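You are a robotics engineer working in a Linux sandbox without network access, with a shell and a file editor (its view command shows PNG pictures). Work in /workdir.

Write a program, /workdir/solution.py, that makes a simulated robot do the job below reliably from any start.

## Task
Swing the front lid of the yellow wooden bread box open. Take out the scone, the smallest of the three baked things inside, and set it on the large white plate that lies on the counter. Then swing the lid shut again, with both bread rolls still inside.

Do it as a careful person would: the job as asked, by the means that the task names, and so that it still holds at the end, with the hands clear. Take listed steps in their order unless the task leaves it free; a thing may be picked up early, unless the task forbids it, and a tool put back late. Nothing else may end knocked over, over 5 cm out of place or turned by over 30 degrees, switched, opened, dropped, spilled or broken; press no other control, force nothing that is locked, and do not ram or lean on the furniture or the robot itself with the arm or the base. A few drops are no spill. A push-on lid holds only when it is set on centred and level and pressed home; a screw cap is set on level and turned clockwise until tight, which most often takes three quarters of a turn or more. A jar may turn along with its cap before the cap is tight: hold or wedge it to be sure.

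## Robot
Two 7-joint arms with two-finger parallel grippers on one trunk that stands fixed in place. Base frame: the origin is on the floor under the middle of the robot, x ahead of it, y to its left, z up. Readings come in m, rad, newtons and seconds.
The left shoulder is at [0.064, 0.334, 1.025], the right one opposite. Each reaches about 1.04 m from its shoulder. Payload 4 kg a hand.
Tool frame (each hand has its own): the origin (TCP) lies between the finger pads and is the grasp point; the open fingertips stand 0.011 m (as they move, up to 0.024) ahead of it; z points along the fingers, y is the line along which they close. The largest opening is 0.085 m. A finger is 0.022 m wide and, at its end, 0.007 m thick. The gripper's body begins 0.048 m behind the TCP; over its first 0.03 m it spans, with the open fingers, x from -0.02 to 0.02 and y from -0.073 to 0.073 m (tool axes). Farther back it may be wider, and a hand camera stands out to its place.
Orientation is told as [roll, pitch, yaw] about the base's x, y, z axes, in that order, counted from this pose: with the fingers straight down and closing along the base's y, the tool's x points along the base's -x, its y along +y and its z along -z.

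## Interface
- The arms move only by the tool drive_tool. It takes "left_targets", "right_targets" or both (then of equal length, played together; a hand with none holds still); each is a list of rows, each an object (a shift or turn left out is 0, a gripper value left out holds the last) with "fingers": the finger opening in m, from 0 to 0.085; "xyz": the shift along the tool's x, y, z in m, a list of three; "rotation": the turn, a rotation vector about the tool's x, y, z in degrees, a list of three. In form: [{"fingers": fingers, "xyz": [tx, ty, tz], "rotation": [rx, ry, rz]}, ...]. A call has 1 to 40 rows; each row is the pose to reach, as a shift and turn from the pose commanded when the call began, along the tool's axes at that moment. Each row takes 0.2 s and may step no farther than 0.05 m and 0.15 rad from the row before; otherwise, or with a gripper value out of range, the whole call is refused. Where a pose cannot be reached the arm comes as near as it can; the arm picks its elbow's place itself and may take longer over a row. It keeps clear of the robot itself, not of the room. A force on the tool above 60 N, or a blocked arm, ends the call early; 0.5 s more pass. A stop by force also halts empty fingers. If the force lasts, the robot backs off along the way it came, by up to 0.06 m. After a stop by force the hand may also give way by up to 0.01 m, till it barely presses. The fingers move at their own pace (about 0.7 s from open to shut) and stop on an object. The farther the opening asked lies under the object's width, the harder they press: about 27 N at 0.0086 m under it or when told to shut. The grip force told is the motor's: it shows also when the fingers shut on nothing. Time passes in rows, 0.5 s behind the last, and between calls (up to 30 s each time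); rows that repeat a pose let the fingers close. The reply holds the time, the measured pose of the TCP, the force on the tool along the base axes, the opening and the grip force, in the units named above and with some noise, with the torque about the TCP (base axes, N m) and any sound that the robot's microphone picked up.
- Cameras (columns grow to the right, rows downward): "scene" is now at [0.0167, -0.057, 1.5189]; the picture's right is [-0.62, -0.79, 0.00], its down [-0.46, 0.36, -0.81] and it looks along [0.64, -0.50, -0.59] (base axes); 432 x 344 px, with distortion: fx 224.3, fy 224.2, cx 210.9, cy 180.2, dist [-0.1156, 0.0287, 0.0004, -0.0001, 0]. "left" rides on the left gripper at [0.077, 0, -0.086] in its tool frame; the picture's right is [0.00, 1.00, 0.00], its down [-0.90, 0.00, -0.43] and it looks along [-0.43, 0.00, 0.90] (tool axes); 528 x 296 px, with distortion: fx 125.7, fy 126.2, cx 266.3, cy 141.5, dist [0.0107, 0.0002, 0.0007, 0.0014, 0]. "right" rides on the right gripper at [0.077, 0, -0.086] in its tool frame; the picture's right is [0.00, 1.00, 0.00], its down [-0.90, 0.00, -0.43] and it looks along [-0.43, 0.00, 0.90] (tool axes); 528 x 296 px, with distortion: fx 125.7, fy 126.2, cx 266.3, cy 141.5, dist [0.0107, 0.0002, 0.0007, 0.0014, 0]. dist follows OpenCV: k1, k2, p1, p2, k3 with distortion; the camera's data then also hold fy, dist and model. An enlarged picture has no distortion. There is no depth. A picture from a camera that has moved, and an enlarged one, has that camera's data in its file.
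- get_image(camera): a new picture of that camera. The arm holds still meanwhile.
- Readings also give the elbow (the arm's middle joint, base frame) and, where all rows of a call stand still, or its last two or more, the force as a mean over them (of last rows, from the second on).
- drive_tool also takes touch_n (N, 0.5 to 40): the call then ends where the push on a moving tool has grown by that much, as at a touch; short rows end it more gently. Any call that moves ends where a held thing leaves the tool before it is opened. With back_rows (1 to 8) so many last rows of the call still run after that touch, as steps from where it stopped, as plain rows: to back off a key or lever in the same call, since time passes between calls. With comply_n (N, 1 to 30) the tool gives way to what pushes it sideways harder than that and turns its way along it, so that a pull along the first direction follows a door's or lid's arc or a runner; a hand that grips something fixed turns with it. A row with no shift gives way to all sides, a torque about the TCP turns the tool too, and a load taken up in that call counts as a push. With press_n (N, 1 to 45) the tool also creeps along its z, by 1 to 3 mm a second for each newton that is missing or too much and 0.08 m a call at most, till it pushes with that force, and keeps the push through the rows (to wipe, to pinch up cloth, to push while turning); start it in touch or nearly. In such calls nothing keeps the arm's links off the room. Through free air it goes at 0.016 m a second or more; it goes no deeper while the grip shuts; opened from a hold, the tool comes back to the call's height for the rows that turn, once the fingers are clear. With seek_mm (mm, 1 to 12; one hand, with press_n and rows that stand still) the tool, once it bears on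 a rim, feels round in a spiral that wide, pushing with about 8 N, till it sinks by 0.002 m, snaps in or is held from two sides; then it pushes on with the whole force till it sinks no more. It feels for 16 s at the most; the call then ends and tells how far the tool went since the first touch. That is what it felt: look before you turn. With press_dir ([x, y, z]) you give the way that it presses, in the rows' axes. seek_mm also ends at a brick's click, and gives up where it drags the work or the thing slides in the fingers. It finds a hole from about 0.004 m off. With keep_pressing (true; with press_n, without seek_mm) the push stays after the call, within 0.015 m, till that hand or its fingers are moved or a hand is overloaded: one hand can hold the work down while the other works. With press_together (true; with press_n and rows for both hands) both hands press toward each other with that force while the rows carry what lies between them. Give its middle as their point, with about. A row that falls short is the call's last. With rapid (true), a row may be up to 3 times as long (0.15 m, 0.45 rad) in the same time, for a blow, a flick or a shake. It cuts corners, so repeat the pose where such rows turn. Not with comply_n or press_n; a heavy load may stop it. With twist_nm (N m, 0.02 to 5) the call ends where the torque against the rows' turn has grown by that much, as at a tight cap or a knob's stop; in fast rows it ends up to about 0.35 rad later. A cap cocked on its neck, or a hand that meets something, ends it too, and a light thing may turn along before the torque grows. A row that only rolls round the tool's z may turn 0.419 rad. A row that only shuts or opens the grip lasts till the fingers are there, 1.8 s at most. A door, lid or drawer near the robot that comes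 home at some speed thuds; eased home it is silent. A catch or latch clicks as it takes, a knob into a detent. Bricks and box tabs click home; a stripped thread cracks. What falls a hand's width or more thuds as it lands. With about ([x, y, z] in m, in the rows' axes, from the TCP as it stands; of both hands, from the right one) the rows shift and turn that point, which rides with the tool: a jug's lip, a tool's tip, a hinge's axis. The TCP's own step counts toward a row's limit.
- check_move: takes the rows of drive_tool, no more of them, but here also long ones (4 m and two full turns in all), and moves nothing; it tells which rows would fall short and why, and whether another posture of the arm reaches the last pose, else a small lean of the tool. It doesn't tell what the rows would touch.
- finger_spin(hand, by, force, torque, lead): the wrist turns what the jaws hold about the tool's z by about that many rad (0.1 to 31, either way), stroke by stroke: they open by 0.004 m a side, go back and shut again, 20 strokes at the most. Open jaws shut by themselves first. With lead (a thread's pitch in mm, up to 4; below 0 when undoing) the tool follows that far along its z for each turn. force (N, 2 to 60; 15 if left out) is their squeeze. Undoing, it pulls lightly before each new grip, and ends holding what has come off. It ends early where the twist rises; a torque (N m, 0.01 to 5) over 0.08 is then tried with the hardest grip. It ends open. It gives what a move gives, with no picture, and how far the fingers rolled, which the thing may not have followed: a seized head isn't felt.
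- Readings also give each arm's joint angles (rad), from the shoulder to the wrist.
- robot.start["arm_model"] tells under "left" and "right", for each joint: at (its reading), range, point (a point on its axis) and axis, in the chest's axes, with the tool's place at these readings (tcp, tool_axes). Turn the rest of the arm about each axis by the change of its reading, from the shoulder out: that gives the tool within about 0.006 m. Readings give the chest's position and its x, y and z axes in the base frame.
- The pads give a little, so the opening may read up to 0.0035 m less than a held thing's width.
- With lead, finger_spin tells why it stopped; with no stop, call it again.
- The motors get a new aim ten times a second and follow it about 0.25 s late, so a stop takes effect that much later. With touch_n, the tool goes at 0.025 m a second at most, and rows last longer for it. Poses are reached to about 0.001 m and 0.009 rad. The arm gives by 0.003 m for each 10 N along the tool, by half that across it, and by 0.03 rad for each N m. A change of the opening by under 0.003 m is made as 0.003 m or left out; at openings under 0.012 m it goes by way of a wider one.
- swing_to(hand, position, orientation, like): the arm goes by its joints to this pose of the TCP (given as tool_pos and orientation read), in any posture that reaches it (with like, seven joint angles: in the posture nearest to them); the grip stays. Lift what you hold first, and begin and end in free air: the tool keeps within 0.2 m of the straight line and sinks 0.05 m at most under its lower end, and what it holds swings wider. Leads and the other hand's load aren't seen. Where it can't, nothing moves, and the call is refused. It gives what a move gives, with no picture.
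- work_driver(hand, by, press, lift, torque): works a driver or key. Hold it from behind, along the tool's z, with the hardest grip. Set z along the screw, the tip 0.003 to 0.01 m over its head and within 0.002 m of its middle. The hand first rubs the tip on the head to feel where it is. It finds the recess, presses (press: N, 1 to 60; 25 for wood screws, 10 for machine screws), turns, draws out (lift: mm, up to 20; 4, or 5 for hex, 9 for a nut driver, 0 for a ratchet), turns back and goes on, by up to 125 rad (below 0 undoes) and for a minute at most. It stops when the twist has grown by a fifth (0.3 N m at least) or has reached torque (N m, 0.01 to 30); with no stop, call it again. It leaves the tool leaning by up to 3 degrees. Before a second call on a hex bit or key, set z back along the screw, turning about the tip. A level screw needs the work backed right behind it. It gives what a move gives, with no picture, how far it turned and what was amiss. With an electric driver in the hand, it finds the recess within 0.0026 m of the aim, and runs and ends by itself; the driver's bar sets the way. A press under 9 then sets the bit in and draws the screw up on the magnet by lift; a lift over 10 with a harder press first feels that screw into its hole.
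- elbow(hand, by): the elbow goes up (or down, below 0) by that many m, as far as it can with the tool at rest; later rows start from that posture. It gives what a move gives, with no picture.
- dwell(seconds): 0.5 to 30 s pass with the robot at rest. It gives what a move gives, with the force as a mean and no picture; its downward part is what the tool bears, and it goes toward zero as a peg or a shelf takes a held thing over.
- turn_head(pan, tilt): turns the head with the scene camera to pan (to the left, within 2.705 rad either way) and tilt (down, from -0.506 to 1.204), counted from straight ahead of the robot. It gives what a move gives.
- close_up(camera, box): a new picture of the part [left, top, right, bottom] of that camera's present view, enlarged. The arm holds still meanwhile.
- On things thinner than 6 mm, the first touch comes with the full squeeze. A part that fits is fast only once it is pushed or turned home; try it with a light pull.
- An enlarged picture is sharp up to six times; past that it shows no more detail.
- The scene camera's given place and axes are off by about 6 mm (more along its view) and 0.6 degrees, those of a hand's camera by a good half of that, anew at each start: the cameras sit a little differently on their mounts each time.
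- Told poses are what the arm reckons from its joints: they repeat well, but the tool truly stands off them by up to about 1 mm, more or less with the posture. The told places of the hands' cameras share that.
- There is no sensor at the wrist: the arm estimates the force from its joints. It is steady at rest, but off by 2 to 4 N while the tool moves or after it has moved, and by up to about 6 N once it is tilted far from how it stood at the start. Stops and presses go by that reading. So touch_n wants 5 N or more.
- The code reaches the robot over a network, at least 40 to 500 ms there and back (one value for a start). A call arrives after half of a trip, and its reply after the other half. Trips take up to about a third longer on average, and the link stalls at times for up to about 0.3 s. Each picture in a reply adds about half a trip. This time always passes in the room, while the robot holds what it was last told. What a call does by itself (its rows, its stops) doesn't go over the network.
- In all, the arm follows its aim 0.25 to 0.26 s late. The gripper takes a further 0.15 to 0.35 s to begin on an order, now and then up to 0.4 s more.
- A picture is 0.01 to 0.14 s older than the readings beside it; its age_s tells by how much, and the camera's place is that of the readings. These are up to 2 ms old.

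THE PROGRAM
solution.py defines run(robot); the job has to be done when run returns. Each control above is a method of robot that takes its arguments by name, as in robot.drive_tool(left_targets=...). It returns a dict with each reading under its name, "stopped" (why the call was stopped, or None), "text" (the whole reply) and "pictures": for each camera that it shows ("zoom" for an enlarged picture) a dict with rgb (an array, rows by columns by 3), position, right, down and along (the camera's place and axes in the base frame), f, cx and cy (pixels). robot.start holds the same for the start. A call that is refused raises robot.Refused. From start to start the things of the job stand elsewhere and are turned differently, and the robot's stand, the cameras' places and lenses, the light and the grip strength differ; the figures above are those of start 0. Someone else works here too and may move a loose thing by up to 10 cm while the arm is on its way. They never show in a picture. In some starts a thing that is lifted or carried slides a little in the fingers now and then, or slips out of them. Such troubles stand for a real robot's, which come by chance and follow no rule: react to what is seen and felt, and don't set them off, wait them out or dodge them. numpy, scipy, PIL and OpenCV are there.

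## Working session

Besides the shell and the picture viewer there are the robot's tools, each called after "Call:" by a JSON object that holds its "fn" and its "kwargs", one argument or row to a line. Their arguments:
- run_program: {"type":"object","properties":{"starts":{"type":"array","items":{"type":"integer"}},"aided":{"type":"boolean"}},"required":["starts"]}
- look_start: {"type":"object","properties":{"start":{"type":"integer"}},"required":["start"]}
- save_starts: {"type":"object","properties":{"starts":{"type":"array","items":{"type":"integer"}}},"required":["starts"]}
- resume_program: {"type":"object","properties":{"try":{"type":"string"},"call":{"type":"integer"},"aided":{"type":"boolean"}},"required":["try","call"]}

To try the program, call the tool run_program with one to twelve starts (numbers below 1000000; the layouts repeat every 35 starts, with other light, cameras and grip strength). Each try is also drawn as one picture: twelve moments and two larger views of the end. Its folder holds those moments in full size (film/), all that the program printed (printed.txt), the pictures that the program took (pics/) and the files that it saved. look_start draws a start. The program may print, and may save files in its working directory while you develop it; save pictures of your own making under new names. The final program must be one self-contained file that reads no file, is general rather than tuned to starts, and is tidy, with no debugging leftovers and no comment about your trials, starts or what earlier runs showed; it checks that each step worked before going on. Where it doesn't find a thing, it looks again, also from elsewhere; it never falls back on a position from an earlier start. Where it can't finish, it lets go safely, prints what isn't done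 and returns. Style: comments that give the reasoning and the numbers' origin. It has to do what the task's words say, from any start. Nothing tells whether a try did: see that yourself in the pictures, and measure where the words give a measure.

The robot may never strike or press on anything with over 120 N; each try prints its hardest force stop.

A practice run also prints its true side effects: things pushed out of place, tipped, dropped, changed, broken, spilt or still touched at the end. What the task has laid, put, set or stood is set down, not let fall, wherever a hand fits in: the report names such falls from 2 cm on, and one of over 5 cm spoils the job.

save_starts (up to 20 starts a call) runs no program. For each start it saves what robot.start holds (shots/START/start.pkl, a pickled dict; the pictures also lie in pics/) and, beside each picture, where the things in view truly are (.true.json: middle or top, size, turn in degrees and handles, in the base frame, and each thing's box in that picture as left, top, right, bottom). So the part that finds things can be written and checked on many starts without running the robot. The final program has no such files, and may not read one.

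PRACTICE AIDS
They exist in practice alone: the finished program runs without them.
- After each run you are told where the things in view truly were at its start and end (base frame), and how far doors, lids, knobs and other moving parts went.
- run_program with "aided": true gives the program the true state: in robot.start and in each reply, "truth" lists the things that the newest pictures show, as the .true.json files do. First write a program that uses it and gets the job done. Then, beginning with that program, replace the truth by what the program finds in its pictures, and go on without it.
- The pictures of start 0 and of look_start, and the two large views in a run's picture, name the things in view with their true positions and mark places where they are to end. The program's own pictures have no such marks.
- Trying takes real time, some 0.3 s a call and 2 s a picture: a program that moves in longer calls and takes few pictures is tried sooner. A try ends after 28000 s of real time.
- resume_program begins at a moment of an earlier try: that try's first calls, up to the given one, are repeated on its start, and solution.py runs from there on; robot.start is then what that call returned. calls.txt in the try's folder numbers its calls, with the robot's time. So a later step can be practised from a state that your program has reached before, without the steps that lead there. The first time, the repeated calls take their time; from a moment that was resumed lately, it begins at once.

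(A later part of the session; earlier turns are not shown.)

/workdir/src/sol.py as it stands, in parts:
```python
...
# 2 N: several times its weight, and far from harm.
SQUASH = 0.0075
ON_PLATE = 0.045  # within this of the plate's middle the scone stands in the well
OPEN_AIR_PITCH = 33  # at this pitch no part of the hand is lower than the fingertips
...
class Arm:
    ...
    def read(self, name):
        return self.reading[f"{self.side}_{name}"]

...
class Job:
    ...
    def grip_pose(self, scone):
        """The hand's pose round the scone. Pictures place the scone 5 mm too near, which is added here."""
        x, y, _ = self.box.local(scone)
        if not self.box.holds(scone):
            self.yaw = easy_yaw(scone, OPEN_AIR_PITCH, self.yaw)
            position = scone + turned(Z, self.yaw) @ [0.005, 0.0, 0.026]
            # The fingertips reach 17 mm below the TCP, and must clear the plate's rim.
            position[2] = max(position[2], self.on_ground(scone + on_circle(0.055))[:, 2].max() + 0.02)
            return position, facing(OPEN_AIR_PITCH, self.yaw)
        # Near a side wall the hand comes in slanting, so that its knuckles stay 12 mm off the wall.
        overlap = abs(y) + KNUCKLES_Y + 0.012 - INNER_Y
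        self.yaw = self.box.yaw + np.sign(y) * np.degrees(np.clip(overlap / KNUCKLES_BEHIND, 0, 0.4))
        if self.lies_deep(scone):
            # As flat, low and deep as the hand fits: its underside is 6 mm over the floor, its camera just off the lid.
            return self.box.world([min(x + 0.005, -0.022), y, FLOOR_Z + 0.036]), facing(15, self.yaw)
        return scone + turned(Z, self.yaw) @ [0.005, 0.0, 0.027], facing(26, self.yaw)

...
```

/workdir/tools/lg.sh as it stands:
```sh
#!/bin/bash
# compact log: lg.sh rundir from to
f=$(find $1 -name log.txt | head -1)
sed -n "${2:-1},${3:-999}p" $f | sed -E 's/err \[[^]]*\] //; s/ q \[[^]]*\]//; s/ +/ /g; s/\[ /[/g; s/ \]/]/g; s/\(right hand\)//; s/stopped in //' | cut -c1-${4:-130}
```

Call:
{"fn": "resume_program", "kwargs": {
  "try": "025_start6",
  "call": 40,
  "aided": true
}}

```text
start 6: the program ran to its end; ended at 256 s after 145 calls; force stops 0; side effects: none; picture: runs/026_start6/film.png
truly, at the start (base frame, m): bread box lid middle [0.878, -0.25, 1.016], turned to -0.0 degrees (shut 0.0, open 50.0); supper plate middle [0.613, -0.284, 0.921], turned -113.0 degrees; front right burner knob middle [0.442, 0.17, 0.838], turned to 0.0 degrees (shut 0.0, open 200.0); front right burner grate middle [0.61, 0.232, 0.932], turned -90.0 degrees; back right burner knob middle [0.442, 0.248, 0.838], turned to 0.0 degrees (shut 0.0, open 200.0)
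truly, at the end (base frame, m): bread box lid middle [0.98, -0.25, 1.068], turned to 49.7 degrees (shut 0.0, open 50.0); scone middle [0.904, -0.142, 0.954], turned -78.0 degrees; supper plate middle [0.613, -0.284, 0.921], turned -113.0 degrees; bread roll middle [0.97, -0.25, 0.953]; bread box middle [0.95, -0.25, 1.001], turned -90.0 degrees; butter dish middle [0.99, -0.117, 1.095], turned -86.0 degrees; butter dish cover middle [0.99, -0.117, 1.131], turned -86.0 degrees; creamer middle [0.985, -0.215, 1.131], turned -90.0 degrees; bread roll middle [0.97, -0.36, 0.953]; toothpick jar middle [1.0, -0.28, 1.134], turned -90.0 degrees; fire extinguisher middle [1.032, -0.008, 1.148], turned -90.0 degrees; honey bottle middle [0.99, -0.37, 1.163], turned -90.0 degrees; extinguisher lever middle [1.032, -0.023, 1.277], turned to -0.0 degrees (shut 0.0, open 14.0); back right burner grate middle [0.835, 0.232, 0.932], turned -90.0 degrees; cabinet light switch middle [0.802, -0.23, 1.313], slid to 0.0 (shut 0.0, open 0.014); corner chest top drawer middle [0.685, -0.399, 0.752], slid to 0.0 (shut 0.0, open 0.4)
truly, parts that move: bread box lid turns from 0 (shut) to 50 (open) degrees: -0 at the start, -0 to 49.8 on the way, 49.7 at the end; front right burner knob turns from 0 (shut) to 200 (open) degrees: 0 at the start, 0 to 0 on the way, 0 at the end; back right burner knob turns from 0 (shut) to 200 (open) degrees: 0 at the start, 0 to 0 on the way, 0 at the end; cabinet light switch slides from 0 (shut) to 14 (open) mm: 0 at the start, 0 to 0 on the way, 0 at the end; left toaster lever slides from 0 (shut) to 66 (open) mm: -0 at the start, -0 to -0 on the way, -0 at the end; toast shade dial turns from 0 (shut) to 240 (open) degrees: 0 at the start, 0 to 0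 on the way, 0 at the end; corner chest top drawer slides from 0 (shut) to 400 (open) mm: 0 at the start, 0 to 0 on the way, 0 at the end; extinguisher lever turns from 0 (shut) to 14 (open) degrees: -0 at the start, -0 to -0 on the way, -0 at the end
0 8 yaw -84.0 [ 1. -8.] t1 F1.4 | [ 1. -9.] t2 F1.5 | [ 2. -8.] t1 F2.0
0 8 yaw -82.0 [ 1. -8.] t1 F0.9 | [ 1. -8.] t2 F1.1 | [ 2. -8.] t1 F1.2
0 12 yaw -81.0 [ -0. -12.] t0 F1.0 | [  0. -12.] t1 F1.1 | [ -0. -12.] t1 F1.2
0 4 yaw -80.0 [ 1. -4.] t1 F0.8 | [ 0. -4.] t1 F1.2 | [ 0. -4.] t1 F1.4
5 8 yaw -78.0 [-4. -7.] t1 F1.2 | L | [-4. -7.] t1 F1.0 | [-4. -6.] t1 F0.9
-5 8 yaw -79.0 [ 5. -9.] t1 F1.2 | [ 6. -9.] t1 F0.7 | [ 5. -9.] t1 F1.1
5 12 yaw -79.0 [ -4. -12.] t0 F1.1 | [ -5. -16.] t1 F1.2 | [ -5. -14.] t1 F1.3
-5 12 yaw -79.0 [  6. -12.] t1 F0.9 | [  6. -12.] t1 F0.9 | [  6. -12.] t1 F1.3
0 0 yaw -79.0 [0. 0.] t1 F1.9 | [0. 0.] t1 F0.8 | [1. 0.] t1 F1.1
0 0 yaw -78.0 [ 1. -1.] t1 F1.6 | L | [-4. -9.] t25 F0.7 | [-4. -5.] t1 F2.8
0 -2 yaw -78.0 [1. 2.] t1 F1.6 | [0. 1.] t1 F1.4 | [-0.  2.] t1 F1.4
```

```bash
cd /workdir; python - <<'EOF'
s=open('src/sol.py').read()
s=s.replace('''SQUASH = 0.0075
''','''SQUASH = 0.008
GRIP_HEIGHT = 0.031  # 7 mm over the scone's middle: it hangs from its wide top and cannot topple in the pads
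''')
s=s.replace("[0.005, 0.0, 0.026]","[0.005, 0.0, GRIP_HEIGHT]").replace("[0.005, 0.0, 0.027]","[0.005, 0.0, GRIP_HEIGHT]")
open('src/sol.py','w').write(s)
EOF
cp src/sol.py solution.py; cat > tools/sm.sh <<'EOF'
#!/bin/bash
# summary of scone handling per run dir
for d in "$@"; do echo "== $d"; tools/lg.sh $d 1 999 200 | grep -E "TRUTH (sq|carry|let)|thud|held|blocked|force on|reach" | sed -E 's/^t ([0-9.]+) .* w ([0-9.]+) ([0-9.]+) /\1s w\2 \3N /; s/TRUTH //; s/\[0\.[0-9]+, -?0\.[0-9]+, ([0-9.]+)\] rel/z\1/; s/ yaw -?[0-9.]+ tilt/ t/; s/row [0-9]+ : //; s/the held thing left the tool/LEFT/; s/\.[0-9]?([] ])/\1/g' | cut -c1-70 | tr '\n' '|'; echo; done
EOF
chmod +x tools/sm.sh
```

```text
(no output)
```

Call:
{"fn": "run_program", "kwargs": {
  "starts": [2,3,4,7,10,11,13,14],
  "aided": true
}}

```text
start 2: the program ran to its end; ended at 117 s after 86 calls; force stops 0; side effects: none; picture: runs/027_start2/film.png
truly, at the start (base frame, m): bread box lid middle [0.878, -0.3, 1.016], turned to -0.0 degrees (shut 0.0, open 50.0); supper plate middle [0.62, -0.462, 0.921], turned -129.0 degrees; front right burner grate middle [0.61, 0.182, 0.932], turned -90.0 degrees; front right burner knob middle [0.442, 0.12, 0.838], turned to 0.0 degrees (shut 0.0, open 200.0); back right burner knob middle [0.442, 0.198, 0.838], turned to 0.0 degrees (shut 0.0, open 200.0)
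truly, at the end (base frame, m): bread box lid middle [0.878, -0.3, 1.016], turned to -0.0 degrees (shut 0.0, open 50.0); scone middle [0.611, -0.46, 0.939], turned -78.0 degrees; supper plate middle [0.62, -0.462, 0.921], turned -129.0 degrees; left cancel key middle [0.821, -0.605, 0.955], slid to -0.0 (shut 0.0, open 0.003); toast shade dial middle [0.815, -0.655, 0.96], turned to 0.0 degrees (shut 0.0, open 240.0); corner chest top drawer middle [0.685, -0.449, 0.752], slid to 0.0 (shut 0.0, open 0.4); left toaster lever middle [0.886, -0.596, 1.046], slid to -0.0 (shut 0.0, open 0.066); right cancel key middle [0.821, -0.705, 0.955], slid to -0.0 (shut 0.0, open 0.003); front right burner grate middle [0.61, 0.182, 0.932], turned -90.0 degrees; right toaster lever middle [0.886, -0.714, 1.046], slid to -0.0 (shut 0.0, open 0.066); toaster middle [0.925, -0.655, 1.003], turned -90.0 degrees; back right burner knob middle [0.442, 0.198, 0.838], turned to 0.0 degrees (shut 0.0, open 200.0)
truly, parts that move: bread box lid turns from 0 (shut) to 50 (open) degrees: -0 at the start, -0 to 50 on the way, -0 at the end; front right burner knob turns from 0 (shut) to 200 (open) degrees: 0 at the start, 0 to 0 on the way, 0 at the end; back right burner knob turns from 0 (shut) to 200 (open) degrees: 0 at the start, 0 to 0 on the way, 0 at the end; left cancel key slides from 0 (shut) to 3 (open) mm: -0 at the start, -0 to -0 on the way, -0 at the end; left toaster lever slides from 0 (shut) to 66 (open) mm: -0 at the start, -0 to -0 on the way, -0 at the end; corner chest top drawer slides from 0 (shut) to 400 (open) mm: 0 at the start, 0 to 0 on the way, 0 at the end; toast shade dial turns from 0 (shut) to 240 (open) degrees: 0 at the start, 0 to 0 on the way, 0 at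 the end; right cancel key slides from 0 (shut) to 3 (open) mm: -0 at the start, -0 to -0 on the way, -0 at the end
Done: the scone is on the plate, and the lid is shut on both rolls.

start 3: the program ran to its end; ended at 115 s after 81 calls; force stops 0; side effects: none; picture: runs/027_start3/film.png
truly, at the start (base frame, m): bread box lid middle [0.878, -0.25, 1.016], turned to -0.0 degrees (shut 0.0, open 50.0); supper plate middle [0.56, -0.345, 0.921], turned -88.0 degrees; front right burner grate middle [0.61, 0.232, 0.932], turned -90.0 degrees; front right burner knob middle [0.442, 0.17, 0.838], turned to 0.0 degrees (shut 0.0, open 200.0); back right burner knob middle [0.442, 0.248, 0.838], turned to 0.0 degrees (shut 0.0, open 200.0)
truly, at the end (base frame, m): bread box lid middle [0.878, -0.25, 1.016], turned to -0.0 degrees (shut 0.0, open 50.0); scone middle [0.557, -0.347, 0.939], turned -45.0 degrees; supper plate middle [0.56, -0.345, 0.921], turned -88.0 degrees; corner chest top drawer middle [0.685, -0.399, 0.752], slid to 0.0 (shut 0.0, open 0.4); left cancel key middle [0.821, -0.555, 0.955], slid to -0.0 (shut 0.0, open 0.003); toast shade dial middle [0.815, -0.605, 0.96], turned to 0.0 degrees (shut 0.0, open 240.0); front right burner grate middle [0.61, 0.232, 0.932], turned -90.0 degrees; left toaster lever middle [0.886, -0.546, 1.046], slid to -0.0 (shut 0.0, open 0.066); back right burner knob middle [0.442, 0.248, 0.838], turned to 0.0 degrees (shut 0.0, open 200.0); right cancel key middle [0.821, -0.655, 0.955], slid to -0.0 (shut 0.0, open 0.003); front right burner knob middle [0.442, 0.17, 0.838], turned to 0.0 degrees (shut 0.0, open 200.0)
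truly, parts that move: bread box lid turns from 0 (shut) to 50 (open) degrees: -0 at the start, -0 to 49.6 on the way, -0 at the end; front right burner knob turns from 0 (shut) to 200 (open) degrees: 0 at the start, 0 to 0 on the way, 0 at the end; back right burner knob turns from 0 (shut) to 200 (open) degrees: 0 at the start, 0 to 0 on the way, 0 at the end; left cancel key slides from 0 (shut) to 3 (open) mm: -0 at the start, -0 to -0 on the way, -0 at the end; left toaster lever slides from 0 (shut) to 66 (open) mm: -0 at the start, -0 to -0 on the way, -0 at the end; toast shade dial turns from 0 (shut) to 240 (open) degrees: 0 at the start, 0 to 0 on the way, 0 at the end; corner chest top drawer slides from 0 (shut) to 400 (open) mm: 0 at the start, 0 to 0 on the way, 0 at the end; right cancel key slides from 0 (shut) to 3 (open) mm: -0 at the start, -0 to -0 on the way, -0 at the end
Done: the scone is on the plate, and the lid is shut on both rolls.

start 4: the program ran to its end; ended at 138 s after 81 calls; force stops 0; side effects: none; picture: runs/027_start4/film.png
truly, at the start (base frame, m): bread box lid middle [0.878, -0.25, 1.016], turned to -0.0 degrees (shut 0.0, open 50.0); supper plate middle [0.591, -0.583, 0.921], turned 55.0 degrees; front right burner grate middle [0.61, 0.232, 0.932], turned -90.0 degrees; front right burner knob middle [0.442, 0.17, 0.838], turned to 0.0 degrees (shut 0.0, open 200.0); back right burner knob middle [0.442, 0.248, 0.838], turned to 0.0 degrees (shut 0.0, open 200.0)
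truly, at the end (base frame, m): bread box lid middle [0.878, -0.25, 1.016], turned to -0.0 degrees (shut 0.0, open 50.0); scone middle [0.597, -0.577, 0.939], turned -86.0 degrees; supper plate middle [0.591, -0.583, 0.921], turned 55.0 degrees; toast shade dial middle [0.815, -0.605, 0.96], turned to 0.0 degrees (shut 0.0, open 240.0); left cancel key middle [0.821, -0.555, 0.955], slid to -0.0 (shut 0.0, open 0.003); right cancel key middle [0.821, -0.655, 0.955], slid to -0.0 (shut 0.0, open 0.003); left toaster lever middle [0.886, -0.546, 1.046], slid to -0.0 (shut 0.0, open 0.066); right toaster lever middle [0.886, -0.664, 1.046], slid to -0.0 (shut 0.0, open 0.066); toaster middle [0.925, -0.605, 1.003], turned -90.0 degrees; corner chest top drawer middle [0.685, -0.399, 0.752], slid to 0.0 (shut 0.0, open 0.4); front right burner grate middle [0.61, 0.232, 0.932], turned -90.0 degrees; back right burner knob middle [0.442, 0.248, 0.838], turned to 0.0 degrees (shut 0.0, open 200.0); front right burner knob middle [0.442, 0.17, 0.838], turned to 0.0 degrees (shut 0.0, open 200.0)
truly, parts that move: bread box lid turns from 0 (shut) to 50 (open) degrees: -0 at the start, -0 to 49.5 on the way, -0 at the end; front right burner knob turns from 0 (shut) to 200 (open) degrees: 0 at the start, 0 to 0 on the way, 0 at the end; back right burner knob turns from 0 (shut) to 200 (open) degrees: 0 at the start, 0 to 0 on the way, 0 at the end; left cancel key slides from 0 (shut) to 3 (open) mm: -0 at the start, -0 to -0 on the way, -0 at the end; left toaster lever slides from 0 (shut) to 66 (open) mm: -0 at the start, -0 to -0 on the way, -0 at the end; toast shade dial turns from 0 (shut) to 240 (open) degrees: 0 at the start, 0 to 0 on the way, 0 at the end; corner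 chest top drawer slides from 0 (shut) to 400 (open) mm: 0 at the start, 0 to 0 on the way, 0 at the end; right cancel key slides from 0 (shut) to 3 (open) mm: -0 at the start, -0 to -0 on the way, -0 at the end
Done: the scone is on the plate, and the lid is shut on both rolls.

start 7: the program ran to its end; ended at 575 s after 600 calls; force stops 0; side effects: none; picture: runs/027_start7/film.png
truly, at the start (base frame, m): bread box lid middle [0.878, -0.25, 1.016], turned to -0.0 degrees (shut 0.0, open 50.0); supper plate middle [0.607, -0.296, 0.921], turned -68.0 degrees; front right burner knob middle [0.442, 0.17, 0.838], turned to 0.0 degrees (shut 0.0, open 200.0); front right burner grate middle [0.61, 0.232, 0.932], turned -90.0 degrees; back right burner knob middle [0.442, 0.248, 0.838], turned to 0.0 degrees (shut 0.0, open 200.0); cabinet light switch middle [0.802, -0.23, 1.313], slid to 0.0 (shut 0.0, open 0.014)
truly, at the end (base frame, m): bread box lid middle [0.98, -0.25, 1.068], turned to 50.0 degrees (shut 0.0, open 50.0); scone middle [0.776, -0.147, 0.941], turned -4.0 degrees; supper plate middle [0.607, -0.296, 0.921], turned -68.0 degrees; cabinet light switch middle [0.802, -0.23, 1.313], slid to 0.0 (shut 0.0, open 0.014); left toaster lever middle [0.886, -0.546, 1.046], slid to -0.0 (shut 0.0, open 0.066); front right burner grate middle [0.61, 0.232, 0.932], turned -90.0 degrees; toast shade dial middle [0.815, -0.605, 0.96], turned to 0.0 degrees (shut 0.0, open 240.0); corner chest top drawer middle [0.685, -0.399, 0.752], slid to 0.0 (shut 0.0, open 0.4); back right burner knob middle [0.442, 0.248, 0.838], turned to 0.0 degrees (shut 0.0, open 200.0); honey bottle middle [0.99, -0.37, 1.163], turned -90.0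 degrees; creamer middle [0.985, -0.215, 1.131], turned -90.0 degrees; toothpick jar middle [1.0, -0.28, 1.134], turned -90.0 degrees; front right burner knob middle [0.442, 0.17, 0.838], turned to 0.0 degrees (shut 0.0, open 200.0)
truly, parts that move: bread box lid turns from 0 (shut) to 50 (open) degrees: -0 at the start, -0 to 50 on the way, 50 at the end; front right burner knob turns from 0 (shut) to 200 (open) degrees: 0 at the start, 0 to 0 on the way, 0 at the end; back right burner knob turns from 0 (shut) to 200 (open) degrees: 0 at the start, 0 to 0 on the way, 0 at the end; cabinet light switch slides from 0 (shut) to 14 (open) mm: 0 at the start, 0 to 0 on the way, 0 at the end; left toaster lever slides from 0 (shut) to 66 (open) mm: -0 at the start, -0 to -0 on the way, -0 at the end; toast shade dial turns from 0 (shut) to 240 (open) degrees: 0 at the start, 0 to 0 on the way, 0 at the end; corner chest top drawer slides from 0 (shut) to 400 (open) mm: 0 at the start, 0 to 0 on the way, 0 at the end; left cancel key slides from 0 (shut) to 3 (open) mm: -0 at the start, -0 to -0 on the way, -0 at the end
Not done: set the scone on the plate, shut the lid, check the plate (the scone keeps slipping).

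start 10: the program ran to its end; ended at 133 s after 88 calls; force stops 0; side effects: none; picture: runs/027_start10/film.png
truly, at the start (base frame, m): bread box lid middle [0.878, -0.3, 1.016], turned to -0.0 degrees (shut 0.0, open 50.0); supper plate middle [0.601, -0.602, 0.921], turned -38.0 degrees; front right burner grate middle [0.61, 0.182, 0.932], turned -90.0 degrees; front right burner knob middle [0.442, 0.12, 0.838], turned to 0.0 degrees (shut 0.0, open 200.0); back right burner knob middle [0.442, 0.198, 0.838], turned to 0.0 degrees (shut 0.0, open 200.0)
truly, at the end (base frame, m): bread box lid middle [0.878, -0.3, 1.016], turned to -0.0 degrees (shut 0.0, open 50.0); scone middle [0.605, -0.601, 0.939], turned -77.0 degrees; supper plate middle [0.601, -0.602, 0.921], turned -38.0 degrees; toast shade dial middle [0.815, -0.655, 0.96], turned to 0.0 degrees (shut 0.0, open 240.0); left cancel key middle [0.821, -0.605, 0.955], slid to -0.0 (shut 0.0, open 0.003); right cancel key middle [0.821, -0.705, 0.955], slid to -0.0 (shut 0.0, open 0.003); left toaster lever middle [0.886, -0.596, 1.046], slid to -0.0 (shut 0.0, open 0.066); right toaster lever middle [0.886, -0.714, 1.046], slid to -0.0 (shut 0.0, open 0.066); corner chest top drawer middle [0.685, -0.449, 0.752], slid to 0.0 (shut 0.0, open 0.4); toaster middle [0.925, -0.655, 1.003], turned -90.0 degrees; front right burner grate middle [0.61, 0.182, 0.932], turned -90.0 degrees; back right burner knob middle [0.442, 0.198, 0.838], turned to 0.0 degrees (shut 0.0, open 200.0)
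truly, parts that move: bread box lid turns from 0 (shut) to 50 (open) degrees: -0 at the start, -0 to 50 on the way, -0 at the end; front right burner knob turns from 0 (shut) to 200 (open) degrees: 0 at the start, 0 to 0 on the way, 0 at the end; back right burner knob turns from 0 (shut) to 200 (open) degrees: 0 at the start, 0 to 0 on the way, 0 at the end; cabinet light switch slides from 0 (shut) to 14 (open) mm: 0 at the start, 0 to 0 on the way, 0 at the end; left cancel key slides from 0 (shut) to 3 (open) mm: -0 at the start, -0 to -0 on the way, -0 at the end; left toaster lever slides from 0 (shut) to 66 (open) mm: -0 at the start, -0 to -0 on the way, -0 at the end; corner chest top drawer slides from 0 (shut) to 400 (open) mm: 0 at the start, 0 to 0 on the way, 0 at the end; toast shade dial turns from 0 (shut) to 240 (open) degrees: 0 at the start, 0 to 0 on the way, 0 at the end
Done: the scone is on the plate, and the lid is shut on both rolls.

start 11: the program ran to its end; ended at 132 s after 81 calls; force stops 0; side effects: none; picture: runs/027_start11/film.png
truly, at the start (base frame, m): bread box lid middle [0.878, -0.35, 1.016], turned to -0.0 degrees (shut 0.0, open 50.0); supper plate middle [0.616, -0.518, 0.921], turned -30.0 degrees; front right burner grate middle [0.61, 0.132, 0.932], turned -90.0 degrees; front right burner knob middle [0.442, 0.07, 0.838], turned to 0.0 degrees (shut 0.0, open 200.0); back right burner knob middle [0.442, 0.148, 0.838], turned to 0.0 degrees (shut 0.0, open 200.0)
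truly, at the end (base frame, m): bread box lid middle [0.878, -0.35, 1.016], turned to -0.0 degrees (shut 0.0, open 50.0); scone middle [0.612, -0.521, 0.939], turned -83.0 degrees; supper plate middle [0.616, -0.518, 0.921], turned -30.0 degrees; left cancel key middle [0.821, -0.655, 0.955], slid to -0.0 (shut 0.0, open 0.003); toast shade dial middle [0.815, -0.705, 0.96], turned to 0.0 degrees (shut 0.0, open 240.0); corner chest top drawer middle [0.685, -0.499, 0.752], slid to 0.0 (shut 0.0, open 0.4); left toaster lever middle [0.886, -0.646, 1.046], slid to -0.0 (shut 0.0, open 0.066); right cancel key middle [0.821, -0.755, 0.955], slid to -0.0 (shut 0.0, open 0.003); cabinet light switch middle [0.802, -0.33, 1.313], slid to 0.0 (shut 0.0, open 0.014); right toaster lever middle [0.886, -0.764, 1.046], slid to -0.0 (shut 0.0, open 0.066); toaster middle [0.925, -0.705, 1.003], turned -90.0 degrees; front right burner grate middle [0.61, 0.132, 0.932], turned -90.0 degrees; front left burner grate middle [0.61, 0.532, 0.932], turned -90.0 degrees
truly, parts that move: bread box lid turns from 0 (shut) to 50 (open) degrees: -0 at the start, -0 to 49.4 on the way, -0 at the end; front right burner knob turns from 0 (shut) to 200 (open) degrees: 0 at the start, 0 to 0 on the way, 0 at the end; back right burner knob turns from 0 (shut) to 200 (open) degrees: 0 at the start, 0 to 0 on the way, 0 at the end; cabinet light switch slides from 0 (shut) to 14 (open) mm: 0 at the start, 0 to 0 on the way, 0 at the end; corner chest top drawer slides from 0 (shut) to 400 (open) mm: 0 at the start, 0 to 0 on the way, 0 at the end; left cancel key slides from 0 (shut) to 3 (open) mm: -0 at the start, -0 to -0 on the way, -0 at the end; left toaster lever slides from 0 (shut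) to 66 (open) mm: -0 at the start, -0 to -0 on the way, -0 at the end; toast shade dial turns from 0 (shut) to 240 (open) degrees: 0 at the start, 0 to 0 on the way, 0 at the end
Done: the scone is on the plate, and the lid is shut on both rolls.

start 13: the program ran to its end; ended at 110 s after 78 calls; force stops 0; side effects: none; picture: runs/027_start13/film.png
truly, at the start (base frame, m): bread box lid middle [0.878, -0.25, 1.016], turned to -0.0 degrees (shut 0.0, open 50.0); supper plate middle [0.628, -0.412, 0.921], turned -79.0 degrees; front right burner knob middle [0.442, 0.17, 0.838], turned to 0.0 degrees (shut 0.0, open 200.0); front right burner grate middle [0.61, 0.232, 0.932], turned -90.0 degrees; back right burner knob middle [0.442, 0.248, 0.838], turned to 0.0 degrees (shut 0.0, open 200.0)
truly, at the end (base frame, m): bread box lid middle [0.878, -0.25, 1.016], turned to -0.0 degrees (shut 0.0, open 50.0); scone middle [0.617, -0.406, 0.939], turned -80.0 degrees; supper plate middle [0.628, -0.412, 0.921], turned -79.0 degrees; left cancel key middle [0.822, -0.555, 0.955], slid to -0.0 (shut 0.0, open 0.003); toast shade dial middle [0.815, -0.605, 0.96], turned to 0.0 degrees (shut 0.0, open 240.0); corner chest top drawer middle [0.685, -0.399, 0.752], slid to 0.0 (shut 0.0, open 0.4); left toaster lever middle [0.886, -0.546, 1.046], slid to -0.0 (shut 0.0, open 0.066); right cancel key middle [0.822, -0.655, 0.955], slid to -0.0 (shut 0.0, open 0.003); front right burner grate middle [0.61, 0.232, 0.932], turned -90.0 degrees; back right burner knob middle [0.442, 0.248, 0.838], turned to 0.0 degrees (shut 0.0, open 200.0); right toaster lever middle [0.886, -0.664, 1.046], slid to -0.0 (shut 0.0, open 0.066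); toaster middle [0.925, -0.605, 1.003], turned -90.0 degrees; front right burner knob middle [0.442, 0.17, 0.838], turned to 0.0 degrees (shut 0.0, open 200.0)
truly, parts that move: bread box lid turns from 0 (shut) to 50 (open) degrees: -0 at the start, -0 to 49 on the way, -0 at the end; front right burner knob turns from 0 (shut) to 200 (open) degrees: 0 at the start, 0 to 0 on the way, 0 at the end; back right burner knob turns from 0 (shut) to 200 (open) degrees: 0 at the start, 0 to 0 on the way, 0 at the end; left cancel key slides from 0 (shut) to 3 (open) mm: -0 at the start, -0 to -0 on the way, -0 at the end; left toaster lever slides from 0 (shut) to 66 (open) mm: -0 at the start, -0 to -0 on the way, -0 at the end; toast shade dial turns from 0 (shut) to 240 (open) degrees: 0 at the start, 0 to 0 on the way, 0 at the end; corner chest top drawer slides from 0 (shut) to 400 (open) mm: 0 at the start, 0 to 0 on the way, 0 at the end; right cancel key slides from 0 (shut) to 3 (open) mm: -0 at the start, -0 to -0 on the way, -0 at the end
Done: the scone is on the plate, and the lid is shut on both rolls.

start 14: the program ran to its end; ended at 143 s after 84 calls; force stops 0; side effects: none; picture: runs/027_start14/film.png
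truly, at the start (base frame, m): bread box lid middle [0.878, -0.25, 1.016], turned to -0.0 degrees (shut 0.0, open 50.0); supper plate middle [0.617, -0.59, 0.921], turned 164.0 degrees; front right burner grate middle [0.61, 0.232, 0.932], turned -90.0 degrees; front right burner knob middle [0.442, 0.17, 0.838], turned to 0.0 degrees (shut 0.0, open 200.0); back right burner knob middle [0.442, 0.248, 0.838], turned to 0.0 degrees (shut 0.0, open 200.0)
truly, at the end (base frame, m): bread box lid middle [0.878, -0.25, 1.016], turned to -0.0 degrees (shut 0.0, open 50.0); scone middle [0.616, -0.592, 0.939], turned -83.0 degrees; supper plate middle [0.617, -0.59, 0.921], turned 164.0 degrees; toast shade dial middle [0.815, -0.605, 0.96], turned to 0.0 degrees (shut 0.0, open 240.0); left cancel key middle [0.821, -0.555, 0.955], slid to -0.0 (shut 0.0, open 0.003); right cancel key middle [0.821, -0.655, 0.955], slid to -0.0 (shut 0.0, open 0.003); left toaster lever middle [0.886, -0.546, 1.046], slid to -0.0 (shut 0.0, open 0.066); right toaster lever middle [0.886, -0.664, 1.046], slid to -0.0 (shut 0.0, open 0.066); toaster middle [0.925, -0.605, 1.003], turned -90.0 degrees; corner chest top drawer middle [0.685, -0.399, 0.752], slid to 0.0 (shut 0.0, open 0.4); front right burner grate middle [0.61, 0.232, 0.932], turned -90.0 degrees; back right burner knob middle [0.442, 0.248, 0.838], turned to 0.0 degrees (shut 0.0, open 200.0); front right burner knob middle [0.442, 0.17, 0.838], turned to 0.0 degrees (shut 0.0, open 200.0)
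truly, parts that move: bread box lid turns from 0 (shut) to 50 (open) degrees: -0 at the start, -0 to 49.5 on the way, -0 at the end; front right burner knob turns from 0 (shut) to 200 (open) degrees: 0 at the start, 0 to 0 on the way, 0 at the end; back right burner knob turns from 0 (shut) to 200 (open) degrees: 0 at the start, 0 to 0 on the way, 0 at the end; left cancel key slides from 0 (shut) to 3 (open) mm: -0 at the start, -0 to -0 on the way, -0 at the end; left toaster lever slides from 0 (shut) to 66 (open) mm: -0 at the start, -0 to -0 on the way, -0 at the end; toast shade dial turns from 0 (shut) to 240 (open) degrees: 0 at the start, 0 to 0 on the way, 0 at the end; corner chest top drawer slides from 0 (shut) to 400 (open) mm: 0 at the start, 0 to 0 on the way, 0 at the end; right cancel key slides from 0 (shut) to 3 (open) mm: -0 at the start, -0 to -0 on the way, -0 at the end
Done: the scone is on the plate, and the lid is shut on both rolls.
```

```bash
cd /workdir && ls runs | tail -20 && cat tools/sm.sh tools/lg.sh && wc -l src/sol.py && tools/sm.sh runs/027_start* | cut -c1-220 | head -150
```

```text
018_start5
019_start5
020_start5
021_start0
022_start5
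023_start5
024_start0
025_start0
025_start31
025_start5
025_start6
026_start6
027_start10
027_start11
027_start13
027_start14
027_start2
027_start3
027_start4
027_start7
#!/bin/bash
# summary of scone handling per run dir
for d in "$@"; do echo "== $d"; tools/lg.sh $d 1 999 200 | grep -E "TRUTH (sq|carry|let)|thud|held|blocked|force on|reach" | sed -E 's/^t ([0-9.]+) .* w ([0-9.]+) ([0-9.]+) /\1s w\2 \3N /; s/TRUTH //; s/\[0\.[0-9]+, -?0\.[0-9]+, ([0-9.]+)\] rel/z\1/; s/ yaw -?[0-9.]+ tilt/ t/; s/row [0-9]+ : //; s/the held thing left the tool/LEFT/; s/\.[0-9]?([] ])/\1/g' | cut -c1-70 | tr '\n' '|'; echo; done
#!/bin/bash
# compact log: lg.sh rundir from to
f=$(find $1 -name log.txt | head -1)
sed -n "${2:-1},${3:-999}p" $f | sed -E 's/err \[[^]]*\] //; s/ q \[[^]]*\]//; s/ +/ /g; s/\[ /[/g; s/ \]/]/g; s/\(right hand\)//; s/stopped in //' | cut -c1-${4:-130}
860 src/sol.py
== runs/027_start10
49.2s w0.0604 2.4N LEFT |squeezed z0.954 [11 2 -7] t 1 |carry z0.954 [32 6 -6] t 0 |let go z0.954 [32 5 -6] t 0 |squeezed z0.954 [0 1 -1] t 0 |carry z0.971 [0 1 -1] t 0 |carry z0.969 [-0 1 -3] t 1 |carry z0.966 [-1 0 -5]
== runs/027_start11
squeezed z0.954 [8 0 -11] t 0 |carry z0.954 [11 1 -11] t 1 |let go z0.954 [11 1 -11] t 1 |squeezed z0.954 [0 0 -4] t 1 |77.8s w0.0604 0.9N LEFT |carry z0.97 [1 0 -6] t 2 |carry z0.97 [1 -0 -6] t 2 |carry z0.969 [0 0 -6] 
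== runs/027_start13
squeezed z0.954 [10 1 -9] t 1 |carry z0.954 [10 1 -9] t 1 |let go z0.954 [10 1 -9] t 1 |squeezed z0.954 [1 0 -5] t 1 |carry z0.968 [1 0 -7] t 5 |carry z0.968 [1 0 -7] t 5 |carry z0.962 [-1 0 -13] t 12 |81.2s w0.0587 1.8N
== runs/027_start14
squeezed z0.954 [7 0 -13] t 1 |carry z0.954 [7 0 -12] t 1 |let go z0.954 [7 -0 -12] t 1 |squeezed z0.954 [-1 0 -8] t 1 |81.4s w0.0608 1.2N LEFT |carry z0.965 [-1 1 -12] t 12 |carry z0.964 [-2 0 -14] t 18 |carry z0.966 [-
== runs/027_start2
squeezed z0.954 [7 0 -12] t 1 |52.7s w0.0612 1.9N LEFT |carry z0.954 [13 1 -12] t 1 |let go z0.954 [13 1 -12] t 1 |squeezed z0.954 [-0 0 -6] t 1 |carry z0.97 [-1 0 -6] t 1 |72.8s w0.0605 0.9N LEFT |carry z0.963 [-4 0 -14
== runs/027_start3
squeezed z0.954 [9 0 -12] t 0 |51.8s w0.0609 1.3N LEFT |carry z0.954 [16 1 -12] t 2 |let go z0.954 [16 1 -12] t 1 |squeezed z0.954 [-0 -0 -8] t 0 |carry z0.971 [-1 0 -7] t 1 |carry z0.971 [-1 -0 -7] t 1 |carry z0.973 [-1
== runs/027_start4
squeezed z0.954 [10 1 -10] t 0 |carry z0.954 [10 0 -10] t 1 |let go z0.954 [10 1 -10] t 1 |squeezed z0.954 [-0 0 -5] t 0 |79.9s w0.0609 1.6N LEFT |carry z0.968 [0 0 -8] t 4 |carry z0.968 [0 0 -8] t 5 |carry z0.969 [0 0 -
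== runs/027_start7
squeezed z0.954 [8 0 -12] t 0 |55.2s w0.0585 2.3N LEFT |carry z0.954 [11 1 -12] t 0 |let go z0.954 [11 1 -12] t 1 |squeezed z0.954 [-1 0 -5] t 1 |carry z0.964 [-4 1 -12] t 29 |74.0s w0.0607 1.4N LEFT |carry z0.963 [-4 -0
```

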